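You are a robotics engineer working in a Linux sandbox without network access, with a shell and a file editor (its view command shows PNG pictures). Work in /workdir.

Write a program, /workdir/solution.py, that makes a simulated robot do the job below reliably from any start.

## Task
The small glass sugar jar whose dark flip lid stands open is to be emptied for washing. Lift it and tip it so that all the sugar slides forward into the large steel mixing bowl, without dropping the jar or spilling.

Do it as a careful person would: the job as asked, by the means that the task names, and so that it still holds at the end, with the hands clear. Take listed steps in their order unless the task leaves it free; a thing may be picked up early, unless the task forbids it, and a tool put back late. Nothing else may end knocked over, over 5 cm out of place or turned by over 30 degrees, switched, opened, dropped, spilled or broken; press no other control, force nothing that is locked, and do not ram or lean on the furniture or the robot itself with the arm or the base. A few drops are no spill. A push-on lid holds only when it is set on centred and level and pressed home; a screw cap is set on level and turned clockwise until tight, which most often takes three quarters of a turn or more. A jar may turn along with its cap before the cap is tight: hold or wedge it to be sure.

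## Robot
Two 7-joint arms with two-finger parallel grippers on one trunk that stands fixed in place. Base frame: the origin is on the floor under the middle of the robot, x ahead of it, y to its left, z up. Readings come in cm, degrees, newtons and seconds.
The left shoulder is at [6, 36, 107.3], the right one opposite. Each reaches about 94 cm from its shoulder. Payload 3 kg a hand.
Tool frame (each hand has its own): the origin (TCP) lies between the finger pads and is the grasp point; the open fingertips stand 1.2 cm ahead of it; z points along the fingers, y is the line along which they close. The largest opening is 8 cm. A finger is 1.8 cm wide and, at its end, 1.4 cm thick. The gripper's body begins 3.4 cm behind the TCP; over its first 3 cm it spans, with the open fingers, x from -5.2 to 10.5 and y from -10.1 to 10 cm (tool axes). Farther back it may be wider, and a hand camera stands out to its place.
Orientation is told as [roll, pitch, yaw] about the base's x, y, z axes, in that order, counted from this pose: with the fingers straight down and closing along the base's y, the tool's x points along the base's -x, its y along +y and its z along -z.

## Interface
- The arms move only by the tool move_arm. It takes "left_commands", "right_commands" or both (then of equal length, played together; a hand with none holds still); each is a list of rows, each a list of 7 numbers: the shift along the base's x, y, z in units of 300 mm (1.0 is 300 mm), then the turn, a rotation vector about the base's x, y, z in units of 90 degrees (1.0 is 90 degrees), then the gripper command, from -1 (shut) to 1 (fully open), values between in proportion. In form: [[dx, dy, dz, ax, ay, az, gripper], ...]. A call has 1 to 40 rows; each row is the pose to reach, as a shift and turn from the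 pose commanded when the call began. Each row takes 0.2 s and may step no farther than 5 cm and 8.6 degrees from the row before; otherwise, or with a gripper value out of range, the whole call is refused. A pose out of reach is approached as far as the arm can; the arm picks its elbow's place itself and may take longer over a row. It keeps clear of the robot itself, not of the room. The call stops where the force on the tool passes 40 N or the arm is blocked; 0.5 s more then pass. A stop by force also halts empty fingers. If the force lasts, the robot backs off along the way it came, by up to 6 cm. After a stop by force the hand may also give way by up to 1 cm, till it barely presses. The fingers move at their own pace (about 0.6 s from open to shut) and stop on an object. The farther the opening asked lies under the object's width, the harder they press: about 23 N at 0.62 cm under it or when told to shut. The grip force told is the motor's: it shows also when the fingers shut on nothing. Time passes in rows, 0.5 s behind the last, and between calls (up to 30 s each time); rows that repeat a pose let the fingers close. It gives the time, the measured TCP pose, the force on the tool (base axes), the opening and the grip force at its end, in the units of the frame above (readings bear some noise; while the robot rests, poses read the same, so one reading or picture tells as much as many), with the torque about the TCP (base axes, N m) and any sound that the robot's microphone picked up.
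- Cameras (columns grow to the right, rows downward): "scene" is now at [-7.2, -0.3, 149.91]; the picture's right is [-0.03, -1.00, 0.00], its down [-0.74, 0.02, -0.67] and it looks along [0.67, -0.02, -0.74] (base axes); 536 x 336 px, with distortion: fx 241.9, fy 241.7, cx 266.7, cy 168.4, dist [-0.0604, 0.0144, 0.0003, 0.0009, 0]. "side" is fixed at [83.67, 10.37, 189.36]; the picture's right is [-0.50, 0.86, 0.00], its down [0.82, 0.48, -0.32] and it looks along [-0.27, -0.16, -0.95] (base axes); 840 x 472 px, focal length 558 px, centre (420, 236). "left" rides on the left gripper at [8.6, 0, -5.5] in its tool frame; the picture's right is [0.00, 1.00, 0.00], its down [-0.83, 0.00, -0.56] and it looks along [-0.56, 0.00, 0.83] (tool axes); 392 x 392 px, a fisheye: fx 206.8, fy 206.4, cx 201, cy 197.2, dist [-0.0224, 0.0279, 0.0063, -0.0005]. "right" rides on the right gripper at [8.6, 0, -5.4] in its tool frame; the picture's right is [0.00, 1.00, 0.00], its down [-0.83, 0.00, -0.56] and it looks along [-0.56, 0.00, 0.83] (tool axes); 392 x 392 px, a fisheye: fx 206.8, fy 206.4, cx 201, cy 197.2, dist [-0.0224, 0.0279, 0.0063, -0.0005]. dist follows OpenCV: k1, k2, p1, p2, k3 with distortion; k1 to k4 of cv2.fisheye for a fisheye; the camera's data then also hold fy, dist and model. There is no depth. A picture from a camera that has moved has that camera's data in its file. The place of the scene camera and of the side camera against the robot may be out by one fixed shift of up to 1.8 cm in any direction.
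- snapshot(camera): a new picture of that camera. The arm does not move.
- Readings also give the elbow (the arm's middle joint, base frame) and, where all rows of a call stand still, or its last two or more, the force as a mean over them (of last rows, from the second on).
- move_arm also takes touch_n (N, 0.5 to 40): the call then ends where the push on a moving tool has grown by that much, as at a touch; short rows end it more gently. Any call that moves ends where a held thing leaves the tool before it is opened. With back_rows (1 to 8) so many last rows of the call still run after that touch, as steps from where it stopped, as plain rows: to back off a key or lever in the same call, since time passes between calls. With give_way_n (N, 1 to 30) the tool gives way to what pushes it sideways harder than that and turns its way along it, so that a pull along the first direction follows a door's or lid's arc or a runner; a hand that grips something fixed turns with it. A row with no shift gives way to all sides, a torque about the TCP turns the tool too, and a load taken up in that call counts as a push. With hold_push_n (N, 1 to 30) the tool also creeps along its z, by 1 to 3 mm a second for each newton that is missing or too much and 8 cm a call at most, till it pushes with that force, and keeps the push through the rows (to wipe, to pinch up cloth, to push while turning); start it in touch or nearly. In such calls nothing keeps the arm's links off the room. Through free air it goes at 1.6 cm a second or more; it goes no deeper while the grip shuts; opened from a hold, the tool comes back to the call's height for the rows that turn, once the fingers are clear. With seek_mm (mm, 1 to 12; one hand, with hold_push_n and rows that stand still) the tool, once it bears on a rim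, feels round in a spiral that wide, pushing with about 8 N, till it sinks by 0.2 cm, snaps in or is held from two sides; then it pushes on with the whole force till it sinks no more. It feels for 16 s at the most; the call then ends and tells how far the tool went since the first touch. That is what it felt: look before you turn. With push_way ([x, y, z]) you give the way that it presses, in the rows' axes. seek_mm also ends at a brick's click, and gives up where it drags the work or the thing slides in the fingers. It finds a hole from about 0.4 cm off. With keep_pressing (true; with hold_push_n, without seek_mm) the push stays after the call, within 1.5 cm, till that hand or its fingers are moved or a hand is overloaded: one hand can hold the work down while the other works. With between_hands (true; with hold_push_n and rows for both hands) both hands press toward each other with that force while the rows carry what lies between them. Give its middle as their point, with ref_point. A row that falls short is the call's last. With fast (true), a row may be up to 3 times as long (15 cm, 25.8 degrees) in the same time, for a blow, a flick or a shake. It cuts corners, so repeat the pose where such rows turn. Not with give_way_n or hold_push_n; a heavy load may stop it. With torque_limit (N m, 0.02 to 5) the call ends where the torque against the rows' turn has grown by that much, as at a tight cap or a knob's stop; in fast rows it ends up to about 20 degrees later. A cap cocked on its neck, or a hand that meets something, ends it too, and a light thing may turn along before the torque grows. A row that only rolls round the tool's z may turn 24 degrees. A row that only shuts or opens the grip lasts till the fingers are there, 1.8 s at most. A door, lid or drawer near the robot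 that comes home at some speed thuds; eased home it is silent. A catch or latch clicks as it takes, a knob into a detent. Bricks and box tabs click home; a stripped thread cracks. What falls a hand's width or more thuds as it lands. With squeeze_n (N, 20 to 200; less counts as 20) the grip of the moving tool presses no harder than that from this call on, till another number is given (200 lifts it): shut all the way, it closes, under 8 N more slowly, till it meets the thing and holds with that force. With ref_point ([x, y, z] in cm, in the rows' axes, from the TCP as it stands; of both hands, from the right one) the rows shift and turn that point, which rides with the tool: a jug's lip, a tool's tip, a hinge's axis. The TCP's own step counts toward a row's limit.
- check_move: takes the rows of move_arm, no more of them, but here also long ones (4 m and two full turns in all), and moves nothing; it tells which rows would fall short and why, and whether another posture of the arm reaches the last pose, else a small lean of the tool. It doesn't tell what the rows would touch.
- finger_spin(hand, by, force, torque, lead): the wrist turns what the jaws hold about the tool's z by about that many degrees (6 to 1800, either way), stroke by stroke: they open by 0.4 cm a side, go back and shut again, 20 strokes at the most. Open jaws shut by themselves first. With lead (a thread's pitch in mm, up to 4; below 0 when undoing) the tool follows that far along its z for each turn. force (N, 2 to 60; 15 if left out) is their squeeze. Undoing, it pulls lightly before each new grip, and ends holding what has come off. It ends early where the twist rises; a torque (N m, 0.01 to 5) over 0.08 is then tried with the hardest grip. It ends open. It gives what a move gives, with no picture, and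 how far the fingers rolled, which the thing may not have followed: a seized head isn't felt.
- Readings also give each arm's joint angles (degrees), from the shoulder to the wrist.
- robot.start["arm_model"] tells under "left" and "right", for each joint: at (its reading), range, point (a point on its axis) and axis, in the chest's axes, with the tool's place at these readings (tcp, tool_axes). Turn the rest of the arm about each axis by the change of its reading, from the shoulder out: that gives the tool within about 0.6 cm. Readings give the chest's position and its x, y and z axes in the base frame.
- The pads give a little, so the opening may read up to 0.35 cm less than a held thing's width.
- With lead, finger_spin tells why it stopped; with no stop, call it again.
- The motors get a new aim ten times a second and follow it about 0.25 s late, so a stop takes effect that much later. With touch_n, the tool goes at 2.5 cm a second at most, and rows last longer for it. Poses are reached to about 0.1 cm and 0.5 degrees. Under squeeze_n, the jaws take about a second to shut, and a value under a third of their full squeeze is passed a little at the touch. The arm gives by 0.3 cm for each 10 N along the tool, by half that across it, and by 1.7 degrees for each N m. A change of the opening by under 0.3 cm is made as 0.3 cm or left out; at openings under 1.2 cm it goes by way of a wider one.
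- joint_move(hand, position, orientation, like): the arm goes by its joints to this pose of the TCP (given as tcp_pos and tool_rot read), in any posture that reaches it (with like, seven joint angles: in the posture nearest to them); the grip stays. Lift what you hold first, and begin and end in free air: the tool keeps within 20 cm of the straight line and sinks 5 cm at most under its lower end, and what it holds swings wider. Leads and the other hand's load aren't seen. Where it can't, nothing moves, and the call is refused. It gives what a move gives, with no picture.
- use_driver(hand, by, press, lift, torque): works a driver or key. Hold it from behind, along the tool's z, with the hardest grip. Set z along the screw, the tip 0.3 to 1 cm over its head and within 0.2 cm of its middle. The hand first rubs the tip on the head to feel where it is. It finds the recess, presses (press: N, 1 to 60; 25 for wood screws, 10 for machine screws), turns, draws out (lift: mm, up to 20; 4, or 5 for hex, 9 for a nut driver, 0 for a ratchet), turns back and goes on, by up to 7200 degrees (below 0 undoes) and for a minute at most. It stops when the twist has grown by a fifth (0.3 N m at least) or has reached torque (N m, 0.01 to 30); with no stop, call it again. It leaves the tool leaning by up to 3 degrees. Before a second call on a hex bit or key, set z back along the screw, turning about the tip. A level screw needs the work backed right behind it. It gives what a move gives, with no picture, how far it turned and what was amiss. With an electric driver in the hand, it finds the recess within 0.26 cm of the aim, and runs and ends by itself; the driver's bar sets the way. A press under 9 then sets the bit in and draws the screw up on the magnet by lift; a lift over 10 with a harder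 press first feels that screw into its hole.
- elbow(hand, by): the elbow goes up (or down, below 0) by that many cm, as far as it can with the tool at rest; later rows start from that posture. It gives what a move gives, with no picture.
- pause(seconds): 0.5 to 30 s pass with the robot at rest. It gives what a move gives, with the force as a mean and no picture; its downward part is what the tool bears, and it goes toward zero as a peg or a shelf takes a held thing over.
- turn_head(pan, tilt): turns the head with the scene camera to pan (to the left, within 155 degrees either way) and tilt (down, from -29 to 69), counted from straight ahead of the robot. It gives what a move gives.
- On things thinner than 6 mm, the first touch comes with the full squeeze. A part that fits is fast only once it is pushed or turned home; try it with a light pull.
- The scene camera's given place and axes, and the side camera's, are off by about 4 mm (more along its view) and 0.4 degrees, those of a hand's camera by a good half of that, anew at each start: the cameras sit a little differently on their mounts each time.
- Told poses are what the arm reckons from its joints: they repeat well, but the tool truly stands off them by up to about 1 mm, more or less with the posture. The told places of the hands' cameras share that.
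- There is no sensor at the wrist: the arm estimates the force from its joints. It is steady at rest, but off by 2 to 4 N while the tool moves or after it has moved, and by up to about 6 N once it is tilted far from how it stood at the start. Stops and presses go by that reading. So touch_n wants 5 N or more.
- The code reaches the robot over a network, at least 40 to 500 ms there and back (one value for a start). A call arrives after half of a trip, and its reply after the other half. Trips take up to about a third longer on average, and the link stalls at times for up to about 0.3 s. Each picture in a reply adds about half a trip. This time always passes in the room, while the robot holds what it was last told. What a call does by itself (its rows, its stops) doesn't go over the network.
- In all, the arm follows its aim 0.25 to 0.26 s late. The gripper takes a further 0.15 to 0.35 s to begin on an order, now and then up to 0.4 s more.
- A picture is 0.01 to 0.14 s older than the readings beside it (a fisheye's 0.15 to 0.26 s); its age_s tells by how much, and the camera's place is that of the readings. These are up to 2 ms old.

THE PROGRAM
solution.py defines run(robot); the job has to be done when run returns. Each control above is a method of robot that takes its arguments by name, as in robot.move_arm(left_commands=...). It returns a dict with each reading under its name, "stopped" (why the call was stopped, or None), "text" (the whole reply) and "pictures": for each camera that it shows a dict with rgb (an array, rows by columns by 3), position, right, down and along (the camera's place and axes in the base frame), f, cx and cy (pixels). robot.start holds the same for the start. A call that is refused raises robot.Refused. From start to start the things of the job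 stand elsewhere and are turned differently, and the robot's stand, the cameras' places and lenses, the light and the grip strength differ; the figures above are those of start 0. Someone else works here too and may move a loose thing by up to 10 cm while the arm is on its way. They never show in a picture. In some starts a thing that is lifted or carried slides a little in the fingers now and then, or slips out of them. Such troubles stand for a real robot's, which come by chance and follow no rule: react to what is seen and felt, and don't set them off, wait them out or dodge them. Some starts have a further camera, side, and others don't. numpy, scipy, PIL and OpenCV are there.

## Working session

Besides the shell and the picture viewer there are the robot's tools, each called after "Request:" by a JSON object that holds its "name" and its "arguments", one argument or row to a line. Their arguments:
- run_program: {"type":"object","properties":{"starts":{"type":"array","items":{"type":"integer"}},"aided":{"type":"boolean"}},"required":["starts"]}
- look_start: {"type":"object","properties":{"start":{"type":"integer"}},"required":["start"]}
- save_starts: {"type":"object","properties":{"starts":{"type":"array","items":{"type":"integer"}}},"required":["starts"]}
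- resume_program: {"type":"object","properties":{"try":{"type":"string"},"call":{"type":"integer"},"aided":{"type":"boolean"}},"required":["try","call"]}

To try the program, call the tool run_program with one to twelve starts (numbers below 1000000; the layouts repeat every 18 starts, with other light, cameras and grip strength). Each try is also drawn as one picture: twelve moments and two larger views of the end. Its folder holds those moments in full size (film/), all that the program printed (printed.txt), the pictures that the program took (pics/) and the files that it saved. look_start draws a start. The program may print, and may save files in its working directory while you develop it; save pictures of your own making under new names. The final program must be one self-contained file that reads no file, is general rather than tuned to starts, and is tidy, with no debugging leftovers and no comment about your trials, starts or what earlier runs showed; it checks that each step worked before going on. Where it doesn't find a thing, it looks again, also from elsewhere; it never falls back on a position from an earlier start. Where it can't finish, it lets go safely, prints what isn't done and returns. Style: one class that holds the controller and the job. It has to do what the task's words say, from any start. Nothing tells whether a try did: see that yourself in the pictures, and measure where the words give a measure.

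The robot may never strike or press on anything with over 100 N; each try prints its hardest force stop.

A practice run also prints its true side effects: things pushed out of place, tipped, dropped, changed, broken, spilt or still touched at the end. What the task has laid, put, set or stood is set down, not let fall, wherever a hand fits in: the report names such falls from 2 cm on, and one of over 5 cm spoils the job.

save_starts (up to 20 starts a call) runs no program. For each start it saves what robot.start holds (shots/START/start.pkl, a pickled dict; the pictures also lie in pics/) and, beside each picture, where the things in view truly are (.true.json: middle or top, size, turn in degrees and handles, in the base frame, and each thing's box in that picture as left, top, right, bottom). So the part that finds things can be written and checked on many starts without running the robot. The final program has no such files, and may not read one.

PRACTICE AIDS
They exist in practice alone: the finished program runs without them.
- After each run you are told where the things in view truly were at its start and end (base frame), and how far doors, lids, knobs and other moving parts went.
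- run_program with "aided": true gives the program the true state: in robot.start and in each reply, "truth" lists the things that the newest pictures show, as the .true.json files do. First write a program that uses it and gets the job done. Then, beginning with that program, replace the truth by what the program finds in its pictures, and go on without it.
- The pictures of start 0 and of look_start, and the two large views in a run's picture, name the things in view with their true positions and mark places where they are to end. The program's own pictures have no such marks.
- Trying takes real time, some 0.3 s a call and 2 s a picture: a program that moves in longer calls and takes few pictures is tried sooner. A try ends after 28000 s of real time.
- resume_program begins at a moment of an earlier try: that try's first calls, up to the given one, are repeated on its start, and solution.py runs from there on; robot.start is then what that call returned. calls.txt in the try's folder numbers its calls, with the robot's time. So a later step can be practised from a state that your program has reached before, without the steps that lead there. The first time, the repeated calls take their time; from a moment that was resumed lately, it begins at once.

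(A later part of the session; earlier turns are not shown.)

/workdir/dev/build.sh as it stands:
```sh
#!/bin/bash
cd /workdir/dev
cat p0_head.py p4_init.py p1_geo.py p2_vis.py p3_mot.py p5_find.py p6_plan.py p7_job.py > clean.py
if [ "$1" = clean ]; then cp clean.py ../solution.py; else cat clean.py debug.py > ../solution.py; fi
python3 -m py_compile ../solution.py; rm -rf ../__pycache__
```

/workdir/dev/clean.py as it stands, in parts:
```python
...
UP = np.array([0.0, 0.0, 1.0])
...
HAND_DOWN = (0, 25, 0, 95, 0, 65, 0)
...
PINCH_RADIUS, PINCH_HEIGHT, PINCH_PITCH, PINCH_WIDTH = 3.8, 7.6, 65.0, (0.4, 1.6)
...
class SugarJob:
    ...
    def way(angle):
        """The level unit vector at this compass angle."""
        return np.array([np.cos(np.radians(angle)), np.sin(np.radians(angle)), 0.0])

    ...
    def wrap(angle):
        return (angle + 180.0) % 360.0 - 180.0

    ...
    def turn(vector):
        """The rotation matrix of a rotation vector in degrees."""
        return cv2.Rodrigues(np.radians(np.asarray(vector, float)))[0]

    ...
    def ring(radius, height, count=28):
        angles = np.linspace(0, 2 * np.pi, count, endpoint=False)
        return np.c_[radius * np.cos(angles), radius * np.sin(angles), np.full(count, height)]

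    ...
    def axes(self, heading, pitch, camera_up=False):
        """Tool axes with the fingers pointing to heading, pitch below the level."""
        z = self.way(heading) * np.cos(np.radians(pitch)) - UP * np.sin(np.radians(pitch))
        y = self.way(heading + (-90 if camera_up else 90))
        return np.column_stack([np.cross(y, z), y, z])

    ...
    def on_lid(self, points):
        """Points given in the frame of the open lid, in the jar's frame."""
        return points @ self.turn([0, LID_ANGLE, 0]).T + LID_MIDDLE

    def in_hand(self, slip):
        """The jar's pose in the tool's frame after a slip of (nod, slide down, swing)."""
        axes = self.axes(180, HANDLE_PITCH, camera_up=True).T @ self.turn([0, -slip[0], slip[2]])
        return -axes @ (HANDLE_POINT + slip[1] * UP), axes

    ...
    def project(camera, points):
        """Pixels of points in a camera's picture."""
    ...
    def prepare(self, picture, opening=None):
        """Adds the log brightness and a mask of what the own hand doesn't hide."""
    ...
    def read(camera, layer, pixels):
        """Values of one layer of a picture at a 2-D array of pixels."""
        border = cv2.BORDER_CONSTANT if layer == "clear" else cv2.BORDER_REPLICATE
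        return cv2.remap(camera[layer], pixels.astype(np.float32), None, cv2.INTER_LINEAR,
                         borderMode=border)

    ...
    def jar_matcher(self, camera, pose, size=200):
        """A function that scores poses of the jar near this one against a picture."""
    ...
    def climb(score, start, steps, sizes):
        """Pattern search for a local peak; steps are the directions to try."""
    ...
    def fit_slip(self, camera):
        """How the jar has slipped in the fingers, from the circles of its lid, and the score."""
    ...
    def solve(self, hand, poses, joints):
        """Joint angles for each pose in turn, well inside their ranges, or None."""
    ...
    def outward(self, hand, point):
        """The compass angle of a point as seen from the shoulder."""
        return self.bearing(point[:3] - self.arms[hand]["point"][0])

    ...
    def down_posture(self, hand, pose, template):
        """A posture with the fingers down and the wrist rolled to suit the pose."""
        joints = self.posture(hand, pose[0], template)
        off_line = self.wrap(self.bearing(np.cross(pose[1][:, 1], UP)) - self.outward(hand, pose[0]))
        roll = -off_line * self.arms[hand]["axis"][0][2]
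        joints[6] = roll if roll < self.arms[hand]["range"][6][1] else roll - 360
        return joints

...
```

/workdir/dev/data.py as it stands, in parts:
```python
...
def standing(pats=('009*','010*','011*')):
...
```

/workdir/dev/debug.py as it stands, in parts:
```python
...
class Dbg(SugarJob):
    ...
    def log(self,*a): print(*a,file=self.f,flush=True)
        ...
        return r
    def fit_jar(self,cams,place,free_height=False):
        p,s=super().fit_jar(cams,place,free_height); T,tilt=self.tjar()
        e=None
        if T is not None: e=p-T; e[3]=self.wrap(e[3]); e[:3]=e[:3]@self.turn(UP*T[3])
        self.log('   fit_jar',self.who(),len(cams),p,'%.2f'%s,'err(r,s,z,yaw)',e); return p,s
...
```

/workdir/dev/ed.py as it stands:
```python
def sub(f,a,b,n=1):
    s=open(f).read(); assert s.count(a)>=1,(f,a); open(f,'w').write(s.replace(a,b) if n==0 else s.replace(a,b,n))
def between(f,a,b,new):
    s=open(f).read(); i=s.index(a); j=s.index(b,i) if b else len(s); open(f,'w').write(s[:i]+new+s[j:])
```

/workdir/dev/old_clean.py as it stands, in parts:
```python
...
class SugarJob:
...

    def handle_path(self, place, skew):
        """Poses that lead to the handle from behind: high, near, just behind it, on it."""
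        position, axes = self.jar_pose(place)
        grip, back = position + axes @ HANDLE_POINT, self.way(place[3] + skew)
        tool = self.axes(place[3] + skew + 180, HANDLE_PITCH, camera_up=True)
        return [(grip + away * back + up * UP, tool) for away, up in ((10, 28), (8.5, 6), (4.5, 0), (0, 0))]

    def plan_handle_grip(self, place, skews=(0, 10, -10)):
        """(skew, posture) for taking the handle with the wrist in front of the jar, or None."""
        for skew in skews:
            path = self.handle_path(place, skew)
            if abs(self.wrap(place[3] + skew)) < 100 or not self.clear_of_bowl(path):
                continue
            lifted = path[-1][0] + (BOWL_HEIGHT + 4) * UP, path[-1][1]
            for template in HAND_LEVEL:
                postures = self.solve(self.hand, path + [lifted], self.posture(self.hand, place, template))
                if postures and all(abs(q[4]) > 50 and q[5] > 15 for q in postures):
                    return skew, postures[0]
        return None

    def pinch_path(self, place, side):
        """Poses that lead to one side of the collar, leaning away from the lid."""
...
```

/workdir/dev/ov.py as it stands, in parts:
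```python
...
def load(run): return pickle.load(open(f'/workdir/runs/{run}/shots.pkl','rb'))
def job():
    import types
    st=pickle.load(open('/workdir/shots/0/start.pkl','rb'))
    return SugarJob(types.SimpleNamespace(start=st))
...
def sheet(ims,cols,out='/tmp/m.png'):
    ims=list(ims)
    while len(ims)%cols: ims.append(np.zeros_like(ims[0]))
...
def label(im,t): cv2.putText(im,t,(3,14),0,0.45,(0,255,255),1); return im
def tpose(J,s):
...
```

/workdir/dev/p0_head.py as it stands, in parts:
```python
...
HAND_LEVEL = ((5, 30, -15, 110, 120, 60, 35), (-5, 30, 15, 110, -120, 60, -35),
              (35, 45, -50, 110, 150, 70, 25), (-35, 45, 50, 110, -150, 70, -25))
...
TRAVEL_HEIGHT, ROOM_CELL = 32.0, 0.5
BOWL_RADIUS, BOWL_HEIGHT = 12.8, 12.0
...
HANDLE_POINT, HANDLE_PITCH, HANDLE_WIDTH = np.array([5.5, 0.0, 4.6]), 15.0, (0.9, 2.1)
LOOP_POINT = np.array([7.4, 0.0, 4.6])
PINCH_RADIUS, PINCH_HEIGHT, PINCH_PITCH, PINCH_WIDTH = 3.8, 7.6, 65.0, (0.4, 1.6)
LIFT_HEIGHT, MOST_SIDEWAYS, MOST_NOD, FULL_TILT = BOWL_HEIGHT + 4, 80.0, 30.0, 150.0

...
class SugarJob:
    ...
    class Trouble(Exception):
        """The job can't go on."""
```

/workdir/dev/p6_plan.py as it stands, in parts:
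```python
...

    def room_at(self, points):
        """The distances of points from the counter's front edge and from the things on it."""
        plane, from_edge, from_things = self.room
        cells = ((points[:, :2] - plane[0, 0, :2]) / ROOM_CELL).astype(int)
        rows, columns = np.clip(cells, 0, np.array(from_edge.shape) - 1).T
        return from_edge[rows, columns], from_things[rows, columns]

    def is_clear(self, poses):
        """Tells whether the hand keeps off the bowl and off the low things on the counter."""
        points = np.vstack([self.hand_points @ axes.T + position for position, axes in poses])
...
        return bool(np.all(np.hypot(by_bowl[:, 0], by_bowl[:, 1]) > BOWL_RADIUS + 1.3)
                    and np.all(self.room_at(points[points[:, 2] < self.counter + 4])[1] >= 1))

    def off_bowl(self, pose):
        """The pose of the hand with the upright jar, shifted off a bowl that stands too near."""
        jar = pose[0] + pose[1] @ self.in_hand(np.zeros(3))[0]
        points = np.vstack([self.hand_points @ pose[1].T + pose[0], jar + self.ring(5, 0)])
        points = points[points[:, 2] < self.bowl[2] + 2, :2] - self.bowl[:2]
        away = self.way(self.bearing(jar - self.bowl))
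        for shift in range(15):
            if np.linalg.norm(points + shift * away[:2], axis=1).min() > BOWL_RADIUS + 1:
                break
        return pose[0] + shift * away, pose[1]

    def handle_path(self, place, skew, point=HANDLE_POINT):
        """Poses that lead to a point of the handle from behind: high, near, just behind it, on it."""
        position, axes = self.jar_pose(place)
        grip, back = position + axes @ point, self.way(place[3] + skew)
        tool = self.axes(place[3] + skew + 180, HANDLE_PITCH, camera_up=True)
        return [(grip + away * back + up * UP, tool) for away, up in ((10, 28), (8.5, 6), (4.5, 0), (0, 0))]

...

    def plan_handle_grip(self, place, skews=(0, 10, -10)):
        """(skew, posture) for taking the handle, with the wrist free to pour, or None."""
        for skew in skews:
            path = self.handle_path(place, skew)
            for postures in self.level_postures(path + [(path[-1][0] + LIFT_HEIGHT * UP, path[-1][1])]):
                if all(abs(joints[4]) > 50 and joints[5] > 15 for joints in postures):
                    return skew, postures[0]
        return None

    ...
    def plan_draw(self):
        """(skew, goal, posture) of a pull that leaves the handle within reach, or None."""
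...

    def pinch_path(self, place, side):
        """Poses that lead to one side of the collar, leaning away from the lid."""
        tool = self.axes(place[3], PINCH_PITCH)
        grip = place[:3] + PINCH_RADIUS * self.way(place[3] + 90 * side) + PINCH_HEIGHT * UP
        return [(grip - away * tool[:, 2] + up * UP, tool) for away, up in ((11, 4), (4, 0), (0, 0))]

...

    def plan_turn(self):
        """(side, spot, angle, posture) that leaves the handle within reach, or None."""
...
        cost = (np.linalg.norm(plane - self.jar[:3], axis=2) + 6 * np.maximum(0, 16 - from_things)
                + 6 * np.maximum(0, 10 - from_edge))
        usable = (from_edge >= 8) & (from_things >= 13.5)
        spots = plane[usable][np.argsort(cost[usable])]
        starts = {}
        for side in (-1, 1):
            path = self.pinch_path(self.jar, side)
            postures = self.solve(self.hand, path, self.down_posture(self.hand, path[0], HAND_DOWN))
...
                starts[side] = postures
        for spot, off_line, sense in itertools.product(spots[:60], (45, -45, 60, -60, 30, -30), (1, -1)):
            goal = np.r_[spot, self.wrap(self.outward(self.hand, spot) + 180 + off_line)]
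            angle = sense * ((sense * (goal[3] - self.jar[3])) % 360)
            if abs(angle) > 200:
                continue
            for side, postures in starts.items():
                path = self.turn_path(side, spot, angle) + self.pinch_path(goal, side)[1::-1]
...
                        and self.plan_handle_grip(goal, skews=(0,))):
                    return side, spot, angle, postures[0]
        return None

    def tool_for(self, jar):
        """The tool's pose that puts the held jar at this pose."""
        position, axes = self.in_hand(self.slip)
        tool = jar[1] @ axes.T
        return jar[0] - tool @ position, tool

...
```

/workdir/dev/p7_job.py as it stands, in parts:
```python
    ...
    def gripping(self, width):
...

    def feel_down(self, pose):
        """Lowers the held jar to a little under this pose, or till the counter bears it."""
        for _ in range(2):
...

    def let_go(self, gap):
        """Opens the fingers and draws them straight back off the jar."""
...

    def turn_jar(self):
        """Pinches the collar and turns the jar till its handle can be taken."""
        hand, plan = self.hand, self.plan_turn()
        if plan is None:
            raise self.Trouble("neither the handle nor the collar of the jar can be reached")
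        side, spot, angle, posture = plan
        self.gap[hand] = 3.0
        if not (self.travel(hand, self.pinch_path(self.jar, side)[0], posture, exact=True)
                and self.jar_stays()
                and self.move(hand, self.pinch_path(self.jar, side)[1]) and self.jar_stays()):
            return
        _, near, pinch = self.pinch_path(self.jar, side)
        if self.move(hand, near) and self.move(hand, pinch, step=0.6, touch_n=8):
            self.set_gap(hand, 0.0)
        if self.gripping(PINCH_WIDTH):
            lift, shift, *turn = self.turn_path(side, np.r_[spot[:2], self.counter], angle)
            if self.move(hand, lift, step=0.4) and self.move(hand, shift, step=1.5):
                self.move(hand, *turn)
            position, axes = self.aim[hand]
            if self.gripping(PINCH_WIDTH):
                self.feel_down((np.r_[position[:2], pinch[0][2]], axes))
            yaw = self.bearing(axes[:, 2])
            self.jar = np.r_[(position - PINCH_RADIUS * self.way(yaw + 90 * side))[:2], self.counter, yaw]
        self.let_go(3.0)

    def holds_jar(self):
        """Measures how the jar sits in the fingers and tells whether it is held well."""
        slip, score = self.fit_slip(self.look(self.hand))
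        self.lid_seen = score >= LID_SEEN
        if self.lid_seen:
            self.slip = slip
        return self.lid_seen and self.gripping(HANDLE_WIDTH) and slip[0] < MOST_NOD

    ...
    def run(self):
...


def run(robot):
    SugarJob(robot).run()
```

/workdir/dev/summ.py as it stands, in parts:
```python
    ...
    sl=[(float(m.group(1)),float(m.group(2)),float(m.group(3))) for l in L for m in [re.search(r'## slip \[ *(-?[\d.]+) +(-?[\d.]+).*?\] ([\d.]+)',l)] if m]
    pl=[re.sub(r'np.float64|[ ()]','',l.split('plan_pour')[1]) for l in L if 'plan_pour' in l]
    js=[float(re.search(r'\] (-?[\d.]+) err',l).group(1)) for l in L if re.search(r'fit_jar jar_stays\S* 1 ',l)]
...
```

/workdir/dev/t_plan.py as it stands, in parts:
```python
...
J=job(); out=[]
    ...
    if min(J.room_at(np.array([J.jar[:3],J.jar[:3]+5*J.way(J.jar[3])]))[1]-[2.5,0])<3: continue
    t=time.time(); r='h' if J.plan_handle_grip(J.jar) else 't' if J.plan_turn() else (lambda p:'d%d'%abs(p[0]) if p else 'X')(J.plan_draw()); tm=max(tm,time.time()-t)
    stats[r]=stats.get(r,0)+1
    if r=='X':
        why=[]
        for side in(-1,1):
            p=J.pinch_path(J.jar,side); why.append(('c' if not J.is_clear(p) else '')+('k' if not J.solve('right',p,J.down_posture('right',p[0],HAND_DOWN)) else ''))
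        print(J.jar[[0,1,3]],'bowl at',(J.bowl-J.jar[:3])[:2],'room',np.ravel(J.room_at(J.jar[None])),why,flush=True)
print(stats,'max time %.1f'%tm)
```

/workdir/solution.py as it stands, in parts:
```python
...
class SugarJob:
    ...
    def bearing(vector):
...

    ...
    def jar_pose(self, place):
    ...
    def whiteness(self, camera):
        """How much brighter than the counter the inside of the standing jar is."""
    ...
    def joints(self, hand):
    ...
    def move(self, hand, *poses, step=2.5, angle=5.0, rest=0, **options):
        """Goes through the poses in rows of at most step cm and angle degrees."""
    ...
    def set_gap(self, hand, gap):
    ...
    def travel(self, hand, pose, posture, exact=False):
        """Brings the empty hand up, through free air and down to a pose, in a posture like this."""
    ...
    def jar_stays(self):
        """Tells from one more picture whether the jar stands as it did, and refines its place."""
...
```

```bash
cd /workdir/dev; python3 - <<'E'
from ed import *
between('p6_plan.py','    def pinch_path(','    def tool_for(','''    def pinch_path(self, place, side, lean=0):
        """Poses that lead to one side of the collar, leaning off the lid and, by lean, outward."""
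        tool = self.turn(self.way(place[3]) * -side * lean) @ self.axes(place[3], PINCH_PITCH)
        grip = place[:3] + PINCH_RADIUS * self.way(place[3] + 90 * side) + PINCH_HEIGHT * UP
        return [(grip - away * tool[:, 2] + up * UP, tool) for away, up in ((11, 4), (4, 0), (0, 0))]

    def turn_path(self, side, lean, spot, angle):
        """Poses that slide the pinched jar, just off the counter, to the spot and turn it there."""
        places = [np.r_[spot, self.jar[3] + part] for part in np.linspace(0, angle, int(abs(angle) / 10) + 2)]
        poses = [self.pinch_path(self.jar, side, lean)] + [self.pinch_path(place, side) for place in places]
        return [(path[-1][0] + 0.8 * UP, path[-1][1]) for path in poses]

    def plan_turn(self, lean):
        """(side, lean, spot, angle, posture) that leaves the handle within reach, or None."""
        plane, from_edge, from_things = (a[::4, ::4] for a in self.room)
        cost = (np.linalg.norm(plane - self.jar[:3], axis=2) + 6 * np.maximum(0, 16 - from_things)
                + 6 * np.maximum(0, 10 - from_edge))
        usable = (from_edge >= 8) & (from_things >= 13.5)
        spots = plane[usable][np.argsort(cost[usable])]
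        starts = {}
        for side in (-1, 1):
            path = self.pinch_path(self.jar, side, lean)
            postures = self.solve(self.hand, path, self.down_posture(self.hand, path[0], HAND_DOWN))
            if postures and self.is_clear(path):
                starts[side] = postures
        for spot, off_line, sense in itertools.product(spots[:60], (45, -45, 60, -60, 30, -30), (1, -1)):
            goal = np.r_[spot, self.wrap(self.outward(self.hand, spot) + 180 + off_line)]
            angle = sense * ((sense * (goal[3] - self.jar[3])) % 360)
            if abs(angle) > 200:
                continue
            for side, postures in starts.items():
                path = self.turn_path(side, lean, spot, angle) + self.pinch_path(goal, side)[1::-1]
                if (self.is_clear(path) and self.solve(self.hand, path[1::2] + path[-1:], postures[-1])
                        and self.plan_handle_grip(goal, skews=(0,))):
                    return side, lean, spot, angle, postures[0]
        return None

''')
sub('p6_plan.py','skews=(0, 10, -10)','skews=(0, 8, -8, 15, -15)')
E
./build.sh; python3 - <<'E'
s=open('/workdir/dev/t_plan.py').read()
a=s.index("    t=time.time()"); b=s.index("    stats[r]")
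s=s[:a]+'''    t=time.time(); p=J.plan_handle_grip(J.jar); r='h%d'%abs(p[0]) if p else 't' if J.plan_turn(0) else None
    if not r:
        r=('t12' if J.plan_turn(12) else 't24' if J.plan_turn(24) else '')+(lambda p:'d%d'%abs(p[0]) if p else '')(J.plan_draw()) or 'X'
    tm=max(tm,time.time()-t)
'''+s[b:]
s=s.replace("if r=='X':","if r[0] in 'Xd':").replace("print(J.jar[[0,1,3]]","print(r,J.jar[[0,1,3]]").replace("J.pinch_path(J.jar,side)","J.pinch_path(J.jar,side,24)")
open('/workdir/dev/t_plan.py','w').write(s)
E
(timeout 550 python3 t_plan.py 0 >/tmp/a.txt 2>&1 & timeout 550 python3 t_plan.py 1 > /tmp/b.txt 2>&1; wait); cat /tmp/a.txt /tmp/b.txt
```

```text
d35 [ 84. -18. 173.] bowl at [-7. 24.] room [22.  8.] ['ck', 'k']
d35 [ 94. -23. -94.] bowl at [-15.  49.] room [26.  8.] ['k', 'k']
{'t12': 6, 't': 123, 'h8': 19, 'h0': 65, 't24d48': 2, 'd35': 2, 't24': 2, 'h15': 5, 't12d48': 2, 't12d35': 2, 't24d35': 2} max time 7.4
X [ 92. -14. 150.] bowl at [-11.  23.] room [24.  6.] ['k', 'k']
d35 [ 82. -11. -71.] bowl at [-3. 21.] room [14.  9.] ['c', 'ck']
d20 [ 90. -17. -91.] bowl at [-11.  29.] room [22.  7.] ['c', 'k']
{'t': 111, 'h0': 76, 'h8': 15, 't12d35': 1, 'h15': 15, 'X': 1, 't24': 1, 't24d35': 1, 't12': 3, 't24d48': 1, 'd35': 1, 't12d48': 1, 't12d20': 1, 'd20': 1} max time 8.5
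```

```bash
cd /workdir/dev; python3 - <<'E'
from ed import *
between('p6_plan.py','    def handle_path(','    def pinch_path(','''    def handle_path(self, place, skew):
        """Poses that lead to the handle from behind: high, near, just behind it, on it."""
        position, axes = self.jar_pose(place)
        grip, back = position + axes @ HANDLE_POINT, self.way(place[3] + skew)
        tool = self.axes(place[3] + skew + 180, HANDLE_PITCH, camera_up=True)
        return [(grip + away * back + up * UP, tool) for away, up in ((10, 28), (8.5, 6), (4.5, 0), (0, 0))]

    def plan_handle_grip(self, place, skews=SKEWS):
        """(skew, posture) for taking the handle with the wrist in front of the jar, or None."""
        for skew in skews:
            path = self.handle_path(place, skew)
            if abs(self.wrap(place[3] + skew)) < 100 or not self.is_clear(path):
                continue
            lifted = path[-1][0] + LIFT_HEIGHT * UP, path[-1][1]
            for template in HAND_LEVEL:
                postures = self.solve(self.hand, path + [lifted], self.posture(self.hand, place, template))
                if postures and all(abs(joints[4]) > 50 and joints[5] > 15 for joints in postures):
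                    return skew, postures[0]
        return None

''')
sub('p0_head.py','LOOP_POINT = np.array([7.4, 0.0, 4.6])\n','')
sub('p0_head.py','LIFT_HEIGHT, MOST_SIDEWAYS, MOST_NOD, FULL_TILT = BOWL_HEIGHT + 4, 80.0, 30.0, 150.0','SKEWS, LEANS = (0, 8, -8, 15, -15), (0, 12, 24)\nLIFT_HEIGHT, MOST_NOD, FULL_TILT = BOWL_HEIGHT + 4, 30.0, 150.0')
between('p6_plan.py','    def room_at(','    def off_bowl(','''    def is_clear(self, poses):
        """Tells whether the hand keeps off the bowl and off the low things on the counter."""
        plane, _, from_things = self.room
        points = np.vstack([self.hand_points @ axes.T + position for position, axes in poses])
        by_bowl = points[points[:, 2] < self.bowl[2] + 1.3] - self.bowl
        low = points[points[:, 2] < self.counter + 4] - plane[0, 0]
        rows, columns = np.clip((low[:, :2] / ROOM_CELL).astype(int), 0, np.array(from_things.shape) - 1).T
        return (np.all(np.hypot(by_bowl[:, 0], by_bowl[:, 1]) > BOWL_RADIUS + 1.3)
                and np.all(from_things[rows, columns] >= 1))

''')
sub('p6_plan.py','''        for spot, off_line, sense in''','''        if not starts:
            return None
        for spot, off_line, sense in''')
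between('p7_job.py','    def turn_jar(','    def holds_jar(','''    def turn_jar(self):
        """Pinches the collar and turns the jar till its handle can be taken."""
        hand, plan = self.hand, next(filter(None, map(self.plan_turn, LEANS)), None)
        if plan is None:
            raise self.Trouble("neither the handle nor the collar of the jar can be reached")
        side, lean, spot, angle, posture = plan
        self.gap[hand] = 3.0
        if not (self.travel(hand, self.pinch_path(self.jar, side, lean)[0], posture, exact=True)
                and self.jar_stays()
                and self.move(hand, self.pinch_path(self.jar, side, lean)[1]) and self.jar_stays()):
            return
        _, near, pinch = self.pinch_path(self.jar, side, lean)
        if self.move(hand, near) and self.move(hand, pinch, step=0.6, touch_n=8):
            self.set_gap(hand, 0.0)
        if self.gripping(PINCH_WIDTH):
            lift, shift, *turn = self.turn_path(side, lean, spot, angle)
            if self.move(hand, lift, step=0.4) and self.move(hand, shift, step=1.5, angle=3.0):
                self.move(hand, *turn)
            position, axes = self.aim[hand]
            if self.gripping(PINCH_WIDTH):
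                self.feel_down((np.r_[position[:2], pinch[0][2]], axes))
            yaw = self.bearing(np.cross(axes[:, 1], UP))
            self.jar = np.r_[(position - PINCH_RADIUS * self.way(yaw + 90 * side))[:2], self.counter, yaw]
        self.let_go(3.0)

''')
sub('debug.py','''    def fit_jar(self,cams,place,free_height=False):
        p,s=super().fit_jar(cams,place,free_height)''','''    def fit_jar(self,cams,place,free_turn=True):
        p,s=super().fit_jar(cams,place,free_turn)''')
sub('debug.py','''    def plan_turn(self):
        t=time.process_time(); r=super().plan_turn();''','''    def whiteness(self,c):
        r=super().whiteness(c); self.log('   whiteness %.2f'%r); return r
    def graininess(self,c):
        r=super().graininess(c); self.log('   grain %.4f'%r,'counter %.2f'%self.counter); return r
    def take_handle(self,skew,posture):
        self.log('   take_handle skew',skew); return super().take_handle(skew,posture)
    def plan_turn(self,lean):
        t=time.process_time(); r=super().plan_turn(lean);''')
sub('debug.py','def run(robot):\n    J=Dbg(robot)','#TEST\ndef run(robot):\n    J=Dbg(robot)')
E
cat > mk.sh <<'E'
#!/bin/bash
# debug build with a test subclass spliced in
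cd /workdir/dev; ./build.sh
python3 - "$1" <<'P'
import sys
s=open('/workdir/solution.py').read(); open('/workdir/solution.py','w').write(s.replace('#TEST\n',open(sys.argv[1]).read()+'\n'))
P
python3 -m py_compile ../solution.py; rm -rf ../__pycache__
E
chmod +x mk.sh; cat > x_lean.py <<'E'
class Dbg(Dbg):
    forced=0
    def plan_turn(self,lean):
        return super().plan_turn({0:24,12:12,24:0}[lean])
    def plan_handle_grip(self,place,skews=None):
        if skews is None:
            sg=1 if int(self.robot.start['right_tcp_pos'][0]*10)%2 else -1
            skews=(15*sg,-15*sg,8,-8,0)
        return super().plan_handle_grip(place,skews)
E
./mk.sh x_lean.py
```

```text
(no output)
```

Request:
{"name": "run_program", "arguments": {
  "starts": [23,26,27,28],
  "aided": true
}}

```text
start 23: the program ran to its end; ended at 133 s after 79 calls; force stops 0; side effects: none; picture: runs/012_start23/film.png
truly, at the start (base frame, cm): glass sugar jar middle [83.3, -26.2, 84.5], turned -25.0 degrees; steel mixing bowl middle [77.0, 18.0, 86.2], turned -90.0 degrees; sugar jar lid middle [86.6, -27.7, 92.9], turned to 85.0 degrees (shut 0.0, open 85.0)
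truly, at the end (base frame, cm): glass sugar jar middle [75.4, -22.3, 84.5], turned -106.0 degrees; steel mixing bowl middle [77.0, 18.0, 86.2], turned -90.0 degrees; sugar jar lid middle [74.4, -25.7, 92.9], turned to 84.5 degrees (shut 0.0, open 85.0); induction plate heat dial middle [96.4, -31.0, 83.7], turned to 210.0 degrees (shut 210.0, open 0.0); garlic bulb middle [93.5, -3.5, 82.6], turned -70.0 degrees; tomato middle [95.2, 3.8, 82.6]; tomato middle [95.6, 13.7, 82.6]; ginger root middle [93.5, -48.0, 81.1], turned -10.0 degrees
truly, parts that move: sugar jar lid turns from 0 (shut) to 85 (open) degrees: 85 at the start, 84.4 to 85 on the way, 84.5 at the end; induction plate heat dial turns from 210 (shut) to 0 (open) degrees: 210 at the start, 210 to 210 on the way, 210 at the end; dial turns from 0 (shut) to 355 (open) degrees: 0 at the start, 0 to 0 on the way, 0 at the end; pepper mill's head turns from 0 (shut) to 360 (open) degrees: 0 at the start, 0 to 0 on the way, 0 at the end; left pan cupboard door turns from 0 (shut) to 108 (open) degrees: 0 at the start, 0 to 0 on the way, 0 at the end; kitchen scale tare button slides from 0 (shut) to 2 (open) mm: -0 at the start, -0 to -0 on the way, -0 at the end; top drawer slides from 0 (shut) to 475 (open) mm: 0 at the start, 0 to 0 on the way, 0 at the end
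Done: the sugar is in the bowl and the empty jar stands on the counter.

start 26: the program ran to its end; ended at 128 s after 77 calls; force stops 0; side effects: none; picture: runs/012_start26/film.png
truly, at the start (base frame, cm): glass sugar jar middle [69.7, -19.3, 84.5], turned -37.0 degrees; steel mixing bowl middle [72.0, 8.0, 86.2], turned -90.0 degrees; sugar jar lid middle [72.6, -21.5, 92.9], turned to 85.0 degrees (shut 0.0, open 85.0)
truly, at the end (base frame, cm): glass sugar jar middle [67.3, -22.6, 84.5], turned -129.0 degrees; steel mixing bowl middle [72.0, 8.0, 86.2], turned -90.0 degrees; sugar jar lid middle [65.1, -25.3, 92.9], turned to 84.5 degrees (shut 0.0, open 85.0); garlic bulb middle [88.5, -13.5, 82.6], turned -70.0 degrees; tomato middle [90.2, -6.2, 82.6]; induction plate heat dial middle [91.4, -41.0, 83.7], turned to 210.0 degrees (shut 210.0, open 0.0); tomato middle [90.6, 3.7, 82.6]
truly, parts that move: sugar jar lid turns from 0 (shut) to 85 (open) degrees: 85 at the start, 84.4 to 85 on the way, 84.5 at the end; kitchen scale tare button slides from 0 (shut) to 2 (open) mm: -0 at the start, -0 to -0 on the way, -0 at the end; induction plate heat dial turns from 210 (shut) to 0 (open) degrees: 210 at the start, 210 to 210 on the way, 210 at the end; top drawer slides from 0 (shut) to 475 (open) mm: 0 at the start, 0 to 0 on the way, 0 at the end; left pan cupboard door turns from 0 (shut) to 108 (open) degrees: 0 at the start, 0 to 0 on the way, 0 at the end
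Done: the sugar is in the bowl and the empty jar stands on the counter.

start 27: the program ran to its end; ended at 123 s after 82 calls; force stops 0; side effects: none; picture: runs/012_start27/film.png
truly, at the start (base frame, cm): glass sugar jar middle [78.1, -22.5, 84.5], turned -113.0 degrees; steel mixing bowl middle [77.0, 13.0, 86.2], turned -90.0 degrees; sugar jar lid middle [76.6, -25.8, 92.9], turned to 85.0 degrees (shut 0.0, open 85.0)
truly, at the end (base frame, cm): glass sugar jar middle [79.2, -21.5, 84.5], turned -114.0 degrees; steel mixing bowl middle [77.0, 13.0, 86.2], turned -90.0 degrees; sugar jar lid middle [77.7, -24.7, 92.9], turned to 84.5 degrees (shut 0.0, open 85.0); garlic bulb middle [93.5, -8.5, 82.6], turned -70.0 degrees; induction plate heat dial middle [96.4, -36.0, 83.7], turned to 210.0 degrees (shut 210.0, open 0.0); tomato middle [95.2, -1.2, 82.6]; tomato middle [95.6, 8.7, 82.6]
truly, parts that move: sugar jar lid turns from 0 (shut) to 85 (open) degrees: 85 at the start, 84.4 to 85 on the way, 84.5 at the end; kitchen scale tare button slides from 0 (shut) to 2 (open) mm: -0 at the start, -0 to -0 on the way, -0 at the end; induction plate heat dial turns from 210 (shut) to 0 (open) degrees: 210 at the start, 210 to 210 on the way, 210 at the end; dial turns from 0 (shut) to 355 (open) degrees: 0 at the start, 0 to 0 on the way, 0 at the end; left pan cupboard door turns from 0 (shut) to 108 (open) degrees: 0 at the start, 0 to 0 on the way, 0 at the end; top drawer slides from 0 (shut) to 475 (open) mm: 0 at the start, 0 to 0 on the way, 0 at the end
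Done: the sugar is in the bowl and the empty jar stands on the counter.

start 28: the program ran to its end; ended at 122 s after 59 calls; force stops 0; side effects: none; picture: runs/012_start28/film.png
truly, at the start (base frame, cm): glass sugar jar middle [75.1, -27.5, 84.5], turned 119.0 degrees; steel mixing bowl middle [80.2, 19.4, 86.2], turned 5.0 degrees; sugar jar lid middle [73.4, -24.3, 92.9], turned to 85.0 degrees (shut 0.0, open 85.0)
truly, at the end (base frame, cm): glass sugar jar middle [76.3, -28.1, 84.5], turned 120.0 degrees; steel mixing bowl middle [80.2, 19.4, 86.2], turned 5.0 degrees; sugar jar lid middle [74.5, -25.0, 92.9], turned to 84.7 degrees (shut 0.0, open 85.0); induction plate heat dial middle [101.4, -36.0, 83.7], turned to 210.0 degrees (shut 210.0, open 0.0); garlic bulb middle [98.5, -8.5, 82.6], turned -70.0 degrees; ginger root middle [98.5, -53.0, 81.1], turned -10.0 degrees
truly, parts that move: sugar jar lid turns from 0 (shut) to 85 (open) degrees: 85 at the start, 84.4 to 85 on the way, 84.7 at the end; induction plate heat dial turns from 210 (shut) to 0 (open) degrees: 210 at the start, 210 to 210 on the way, 210 at the end; left pan cupboard door turns from 0 (shut) to 108 (open) degrees: 0 at the start, 0 to 0 on the way, 0 at the end; dial turns from 0 (shut) to 355 (open) degrees: 0 at the start, 0 to 0 on the way, 0 at the end; kitchen scale tare button slides from 0 (shut) to 2 (open) mm: -0 at the start, -0 to -0 on the way, -0 at the end; top drawer slides from 0 (shut) to 475 (open) mm: 0 at the start, 0 to 0 on the way, 0 at the end
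Done: the sugar is in the bowl and the empty jar stands on the counter.
```

```bash
cd /workdir/dev; python3 summ.py ../runs/012_*; lg(){ sed -e 's/ q \[[^]]*\]//; s/np.float64//; s/true-model.*tilt true/tilt/' ../runs/$1/log.txt | cut -c1-200; }; grep -h -E 'whiteness|grain|take_handle skew' ../runs/012_*/log.txt | tr -s ' \n' ' '; echo; lg 012_start23 | sed -n '/plan_turn/,/inspect_jar 1/p' | head -30; echo; lg 012_start27 | sed -n '/take_handle skew/,/plan_pour/p' | grep -v -E 'best_jar|fit_bowl|travel<'
```

```text
012_start23 N31 nod [-2, 0, 0, 0, 1, 1, 2, 1, 2] slide -0.3..-0.0 min lid 0.77 jar 0.57 bowl 0.46 pour ['25.0,3'] turns 1
012_start26 N21 nod [1, 2, 4, 7, 8, 6, 8, 9, 9] slide -0.3..0.0 min lid 0.72 jar 0.65 bowl 0.63 pour ['15.0,3'] turns 1
012_start27 N25 nod [3, 4, 2, 3, 5, 8, 9, 9, 9, 10, 9] slide -0.3..0.1 min lid 0.51 jar 0.68 bowl 0.57 pour ['15.0,3'] turns 0
012_start28 N23 nod [2, 1, 1, 2, 2, 2, 4, 2, 2] slide -0.8..-0.5 min lid 0.66 jar 0.64 bowl 0.53 pour ['-35.0,3'] turns 0
 grain 0.0080 counter 80.40 take_handle skew -15 whiteness 0.00 whiteness 0.00 grain 0.0263 counter 80.40 grain 0.0056 counter 80.25 take_handle skew -15 whiteness 0.02 whiteness 0.02 grain 0.0254 counter 80.14 grain 0.0052 counter 80.00 take_handle skew -15 take_handle skew -15 whiteness -0.03 whiteness -0.03 grain 0.0194 counter 80.11 grain 0.0063 counter 79.60 take_handle skew 15 whiteness -0.12 whiteness -0.12 grain 0.0182 counter 79.30 
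   plan_turn (-1, 24, array([ 76. , -20.8,  80.4]), (-83.69710571318274), array([ -3.3,  16.1,   8.9, 119. ,  21.4,  12.4,  14.3])) 0.1s
11 16.9 move_ r travel<turn_jar<empty_jar [ 75.1 -26.5 112.4] F [1.5, -1.0, 1.2] o 3.04 0.1 
12 19.0 joint r travel<turn_jar<empty_jar [ 69.3 -31.4 112.4] F [-0.3, 0.3, -1.0] o 3.04 0.2 
13 20.6 move_ r travel<turn_jar<empty_jar [ 73.8 -31.  101.1] F [-0.6, -0.2, -1.2] o 3.04 0.0 
   fit_jar jar_stays<turn_jar<empty_jar 1 [ 81.3 -25.5  80.4 -24. ] 0.61 err(r,s,z,yaw) [-0.5 -0.2  0.4  1. ]
   fit_jar jar_stays<turn_jar<empty_jar 2 [ 81.3 -25.7  80.4 -25. ] 0.66 err(r,s,z,yaw) [-0.4 -0.4  0.4  0. ]
15 22.9 move_ r turn_jar<empty_jar [ 77.5 -29.7  91.3] F [-0.5, -1.0, -2.0] o 3.04 0.1 
   fit_jar jar_stays<turn_jar<empty_jar 1 [ 81.4 -25.6  80.4 -25. ] 0.57 err(r,s,z,yaw) [-0.4 -0.2  0.4  0. ]
   fit_jar jar_stays<turn_jar<empty_jar 2 [ 81.2 -25.8  80.4 -24. ] 0.67 err(r,s,z,yaw) [-0.4 -0.5  0.4  1. ]
17 24.1 move_ r turn_jar<empty_jar [ 77.5 -29.9  91.3] F [-0.2, -0.7, -1.9] o 3.04 0.1 
18 26.4 move_ r turn_jar<empty_jar [ 79.7 -29.2  88. ] F [-0.6, -0.9, -0.9] o 3.04 0.1 
19 28.3 move_ r set_gap<turn_jar<empty_jar [ 79.7 -29.3  88.2] F [-0.8, -2.3, 1.3] o 1.14 30.1 
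20 29.4 move_ r turn_jar<empty_jar [ 79.7 -29.2  88.7] F [0.5, 0.3, -6.0] o 1.02 30.6 
21 31.6 move_ r turn_jar<empty_jar [ 74.4 -24.2  88.8] F [1.1, -1.4, -4.6] o 0.92 30.2 
22 35.9 move_ r turn_jar<empty_jar [ 72.3 -19.6  88.8] F [0.8, -1.8, -2.8] o 0.92 30.0 
23 37.4 move_ r feel_down<turn_jar<empty_jar [ 72.4 -19.6  88.5] F [1.3, -1.1, -1.8] o 0.92 30.0 STOP stopped in row 4 (right hand): the force on the tool changed by as much as was asked; the commande
24 38.7 move_ r feel_down<turn_jar<empty_jar [ 72.4 -19.6  88.5] F [1.4, -1.0, -2.7] o 0.92 29.9 STOP stopped in row 3 (right hand): the force on the tool changed by as much as was asked; the commande
25 40.5 move_ r set_gap<let_go<turn_jar<empty_jar [ 72.4 -19.6  88.5] F [1.0, -1.1, 0.0] o 3.02 0.0 
26 42.4 move_ r let_go<turn_jar<empty_jar [ 73.4 -16.4  95.8] F [0.1, -0.5, -0.6] o 3.02 0.1 
27 44.3 move_ r travel<view_from<inspect_jar<empty_jar [ 67.  -18.2 112.3] F [1.8, 0.3, 0.1] o 3.02 0.1 
28 47.9 joint r travel<view_from<inspect_jar<empty_jar [ 69.5 -22.2 112.5] F [0.4, -0.9, -0.5] o 3.02 0.0 
29 48.9 move_ r travel<view_from<inspect_jar<empty_jar [ 71.2 -21.8 108. ] F [0.6, -0.3, 0.7] o 3.02 0.0 
   fit_jar best_jar<inspect_jar<empty_jar 1 [  75.3  -21.2   80.4 -106. ] 0.79 err(r,s,z,yaw) [ 0.4 -0.4  0.4  0. ]
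   fit_jar best_jar<inspect_jar<empty_jar 1 [ 75.3 -21.2  80.4 -67. ] 0.59 err(r,s,z,yaw) [ 0.4 -0.4  0.4 39. ]
   fit_jar best_jar<inspect_jar<empty_jar 1 [ 78.2 -29.7  80.4 158. ] 0.27 err(r,s,z,yaw) [  7.8   4.7   0.4 -96. ]
   fit_bowl [76.5 18.  92.4] 0.70 err [-0.5  0.   0. ]
   take_handle skew -15
32 51.4 move_ r travel<take_handle<take_handle<empty_jar [ 69.4 -22.2 112.4] F [0.8, -0.8, 0.6] o 4.52 0.1 
33 54.3 joint r travel<take_handle<take_handle<empty_jar [ 68.6 -35.1 113. ] F [-1.9, 0.1, -0.3] o 4.52 0.1 
34 55.1 move_ r travel<take_handle<take_handle<empty_jar [ 68.6 -35.1 113. ] F [-2.1, 0.0, -0.3] o 4.52 0.1 

   take_handle skew -15
   fit_jar jar_stays<take_handle<take_handle<empty_jar 1 [  78.7  -20.9   80.1 -113. ] 0.77 err(r,s,z,yaw) [-0.1 -0.1  0.1  0. ]
   fit_jar jar_stays<take_handle<take_handle<empty_jar 2 [  78.8  -21.    80.1 -114. ] 0.69 err(r,s,z,yaw) [ 0.   0.1  0.1 -1. ]
15 21.8 move_ r take_handle<take_handle<empty_jar [ 71.2 -32.7  90.7] F [-1.1, 2.3, 0.5] o 4.5 0.1 
   fit_jar jar_stays<take_handle<take_handle<empty_jar 1 [  78.9  -20.7   80.1 -114. ] 0.68 err(r,s,z,yaw) [-0.3  0.1  0.1 -1. ]
   fit_jar jar_stays<take_handle<take_handle<empty_jar 2 [  78.9  -21.    80.1 -115. ] 0.65 err(r,s,z,yaw) [-0.   0.2  0.1 -2. ]
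17 23.3 move_ r take_handle<take_handle<empty_jar [ 73.7 -29.4  87.2] F [-0.4, 2.1, 0.3] o 4.5 0.1 
18 25.3 move_ r take_handle<take_handle<empty_jar [ 73.7 -29.4  84.8] F [-0.5, 1.7, 1.0] o 4.5 0.0 
19 27.2 move_ r take_handle<take_handle<empty_jar [ 75.8 -26.9  84.7] F [-0.5, 1.6, 0.7] o 4.5 0.0 
20 28.8 move_ r set_gap<take_handle<take_handle<empty_jar [ 75.8 -26.9  84.7] F [-0.1, 1.2, 1.0] o 2.32 0.4 
21 30.3 move_ r take_handle<take_handle<empty_jar [ 76.9 -25.7  84.8] F [-3.5, -0.9, 3.0] o 2.3 0.1 
22 32.1 move_ r set_gap<take_handle<take_handle<empty_jar [ 76.9 -25.6  84.8] F [-1.9, 0.8, 2.7] o 1.32 24.7 
   ## slip [ 3.  -0.  14.8] 0.79 open 1.32 tilt 0 model 3 lid 85.0 
24 33.9 move_ r carry<pour<empty_jar [ 76.9 -25.6  86.6] F [-0.3, 1.8, -3.4] o 1.32 25.1 
   ## slip [ 4.5 -0.3 10.6] 0.51 open 1.32 tilt 2 model 5 lid 85.0 
26 35.0 move_ r put_back<pour<empty_jar [ 76.9 -25.6  86.2] F [-0.3, 1.8, -2.6] o 1.32 25.2 
27 37.2 move_ r put_back<pour<empty_jar [ 76.9 -25.7  84.8] F [-1.8, 1.0, 1.9] o 1.32 24.8 
28 38.4 move_ r feel_down<put_back<pour<empty_jar [ 76.9 -25.7  84.8] F [-1.2, 2.5, 1.6] o 1.32 25.2 STOP stopped in row 3 (right hand): the force on the tool changed by as much as was asked; the comm
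29 40.5 move_ r set_gap<let_go<put_back<pour [ 76.9 -25.7  84.8] F [-1.5, 2.8, 0.8] o 4.52 0.1 
30 42.3 move_ r let_go<put_back<pour<empty_jar [ 71.9 -31.6  86.8] F [0.2, 2.0, 0.4] o 4.52 0.0 
   take_handle skew -15
   fit_jar jar_stays<take_handle<take_handle<empty_jar 1 [  79.4  -20.4   80.1 -114. ] 0.78 err(r,s,z,yaw) [-0.2  0.   0.1  0. ]
   fit_jar jar_stays<take_handle<take_handle<empty_jar 2 [  79.5  -20.5   80.1 -114. ] 0.71 err(r,s,z,yaw) [-0.2  0.2  0.1  0. ]
40 56.5 move_ r take_handle<take_handle<empty_jar [ 71.9 -32.1  90.8] F [-0.7, 1.4, 0.3] o 4.52 0.1 
   fit_jar jar_stays<take_handle<take_handle<empty_jar 1 [  79.3  -20.3   80.1 -114. ] 0.70 err(r,s,z,yaw) [-0.3 -0.1  0.1  0. ]
   fit_jar jar_stays<take_handle<take_handle<empty_jar 2 [  79.5  -20.5   80.1 -115. ] 0.66 err(r,s,z,yaw) [-0.2  0.2  0.1 -1. ]
42 58.1 move_ r take_handle<take_handle<empty_jar [ 74.3 -28.9  87.2] F [0.0, 1.3, 0.1] o 4.52 0.1 
43 60.0 move_ r take_handle<take_handle<empty_jar [ 74.2 -28.9  84.7] F [0.3, 2.3, 0.6] o 4.52 0.0 
44 62.0 move_ r take_handle<take_handle<empty_jar [ 76.4 -26.4  84.7] F [-0.8, 1.2, -0.1] o 4.52 0.0 
45 63.7 move_ r set_gap<take_handle<take_handle<empty_jar [ 76.4 -26.4  84.7] F [-0.7, 0.9, -0.2] o 2.32 0.6 
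46 65.3 move_ r take_handle<take_handle<empty_jar [ 77.5 -25.2  84.9] F [-3.6, -0.4, 4.3] o 2.32 0.0 
47 67.0 move_ r set_gap<take_handle<take_handle<empty_jar [ 77.5 -25.1  84.8] F [-2.3, 0.9, 4.3] o 1.32 24.6 
   ## slip [ 2.4  0.1 11.8] 0.79 open 1.32 tilt 0 model 2 lid 85.0 
49 68.8 move_ r carry<pour<empty_jar [ 77.5 -25.1  86.7] F [-1.7, 1.5, -3.7] o 1.32 25.0 
   ## slip [ 2.7 -0.2 13.6] 0.80 open 1.32 tilt 2 model 3 lid 85.0 
52 71.9 move_ r carry<pour<empty_jar [ 77.5 -25.1 100.7] F [-0.5, 2.4, -2.4] o 1.32 24.7 
   ## slip [ 5.1 -0.2 12.4] 0.76 open 1.32 tilt 4 model 5 lid 85.0 
55 check every row is in reach
   plan_pour ((15.0), 3)
```

```bash
cd /workdir/dev; ./build.sh; python3 - <<'E'
from data import *
D=standing(('009*','010*','011*','012*')); pickle.dump(D,open('/tmp/standing.pkl','wb'))
J=job(); np.set_printoptions(precision=2,suppress=True,linewidth=200); R={}
def fit(cams,place):
    ms=[J.jar_matcher(c,J.jar_pose(place)) for c in cams]; sight=place[:3]+8*UP-cams[0]['position']
    steps=[(1,0,0,0),(0,1,0,0),(0,0,0,10),(*J.way(place[3]-90)*.8,10),(0,0,1,0),(*sight/np.linalg.norm(sight),0)]
    for blur,sizes in((3.0,(.8,.4)),(1.3,(.2,.1))): place,top=J.climb(lambda p:np.mean([m(J.jar_pose(p),blur) for m in ms]),place,steps,sizes)
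    return place,top
rng=np.random.default_rng(1)
for s in D:
    J.emptied=s['emptied']; cam=J.prepare(s['cam'],s['opening']); P,A=tpose(J,s); yaw=s['truth']['glass sugar jar']['yaw']
    if s['kind']=='inspect': top=cam; i=0; continue
    i+=1
    if s['kind']=='handle' and i==2:
        p0=np.r_[P+rng.normal(0,.35,3),yaw]
        for k,c in(('single',[cam]),('joint',[cam,top])):
            p,sc=fit(c,p0); R.setdefault(k,[]).append([*((p[:3]-P)@A),J.wrap(p[3]-yaw),sc])
        if s['run']=='012_start28': print({k:np.array(v[-1]) for k,v in R.items()})
for k,v in R.items():
    v=np.array(v); print(k,len(v),'\n  mean',v.mean(0),'\n  std ',v.std(0),'\n  min ',v.min(0),'\n  max ',v.max(0))
ims=[]
for run,ks in(('012_start27',(0,1,2,5)),('012_start28',(0,3,5,7))):
    S=[s for s in load(run) if s['who'].startswith('holds_jar')]
    for k in ks:
        s=S[k]; cam=J.prepare(s['cam'],s['opening']); J.measured=lambda h:s['tool']; sl,sc=J.fit_slip(cam); p,B=J.in_hand(sl); T=s['tool']
        C=np.vstack([J.on_lid(J.ring(3.9,1.7,72)),J.on_lid(J.ring(2.92,1.88,48))]); C=(C@B.T+p)@T[1].T+T[0]
        im=np.ascontiguousarray(cam['rgb'][...,::-1])
        for u in J.project(cam,C): cv2.circle(im,(int(u[0]),int(u[1])),1,(0,255,0),-1)
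        ims.append(label(im,'%s %.2f'%(sl.round(1),sc)))
sheet(ims,4)
E
```

```text
{'single': array([ 0.05, -0.15, -0.13,  0.  ,  0.73]), 'joint': array([-0.27, -0.21, -0.31,  0.  ,  0.72])}
single 32 
  mean [-0.66 -0.   -0.58 -0.12  0.7 ] 
  std  [0.63 0.15 0.7  0.89 0.03] 
  min  [-1.72 -0.34 -1.98 -1.    0.63] 
  max  [0.24 0.37 0.95 2.   0.76]
joint 32 
  mean [ 0.15 -0.04  0.22 -0.28  0.63] 
  std  [0.22 0.18 0.32 1.35 0.07] 
  min  [-0.27 -0.39 -0.69 -3.    0.51] 
  max  [0.57 0.22 0.85 3.   0.74]
```

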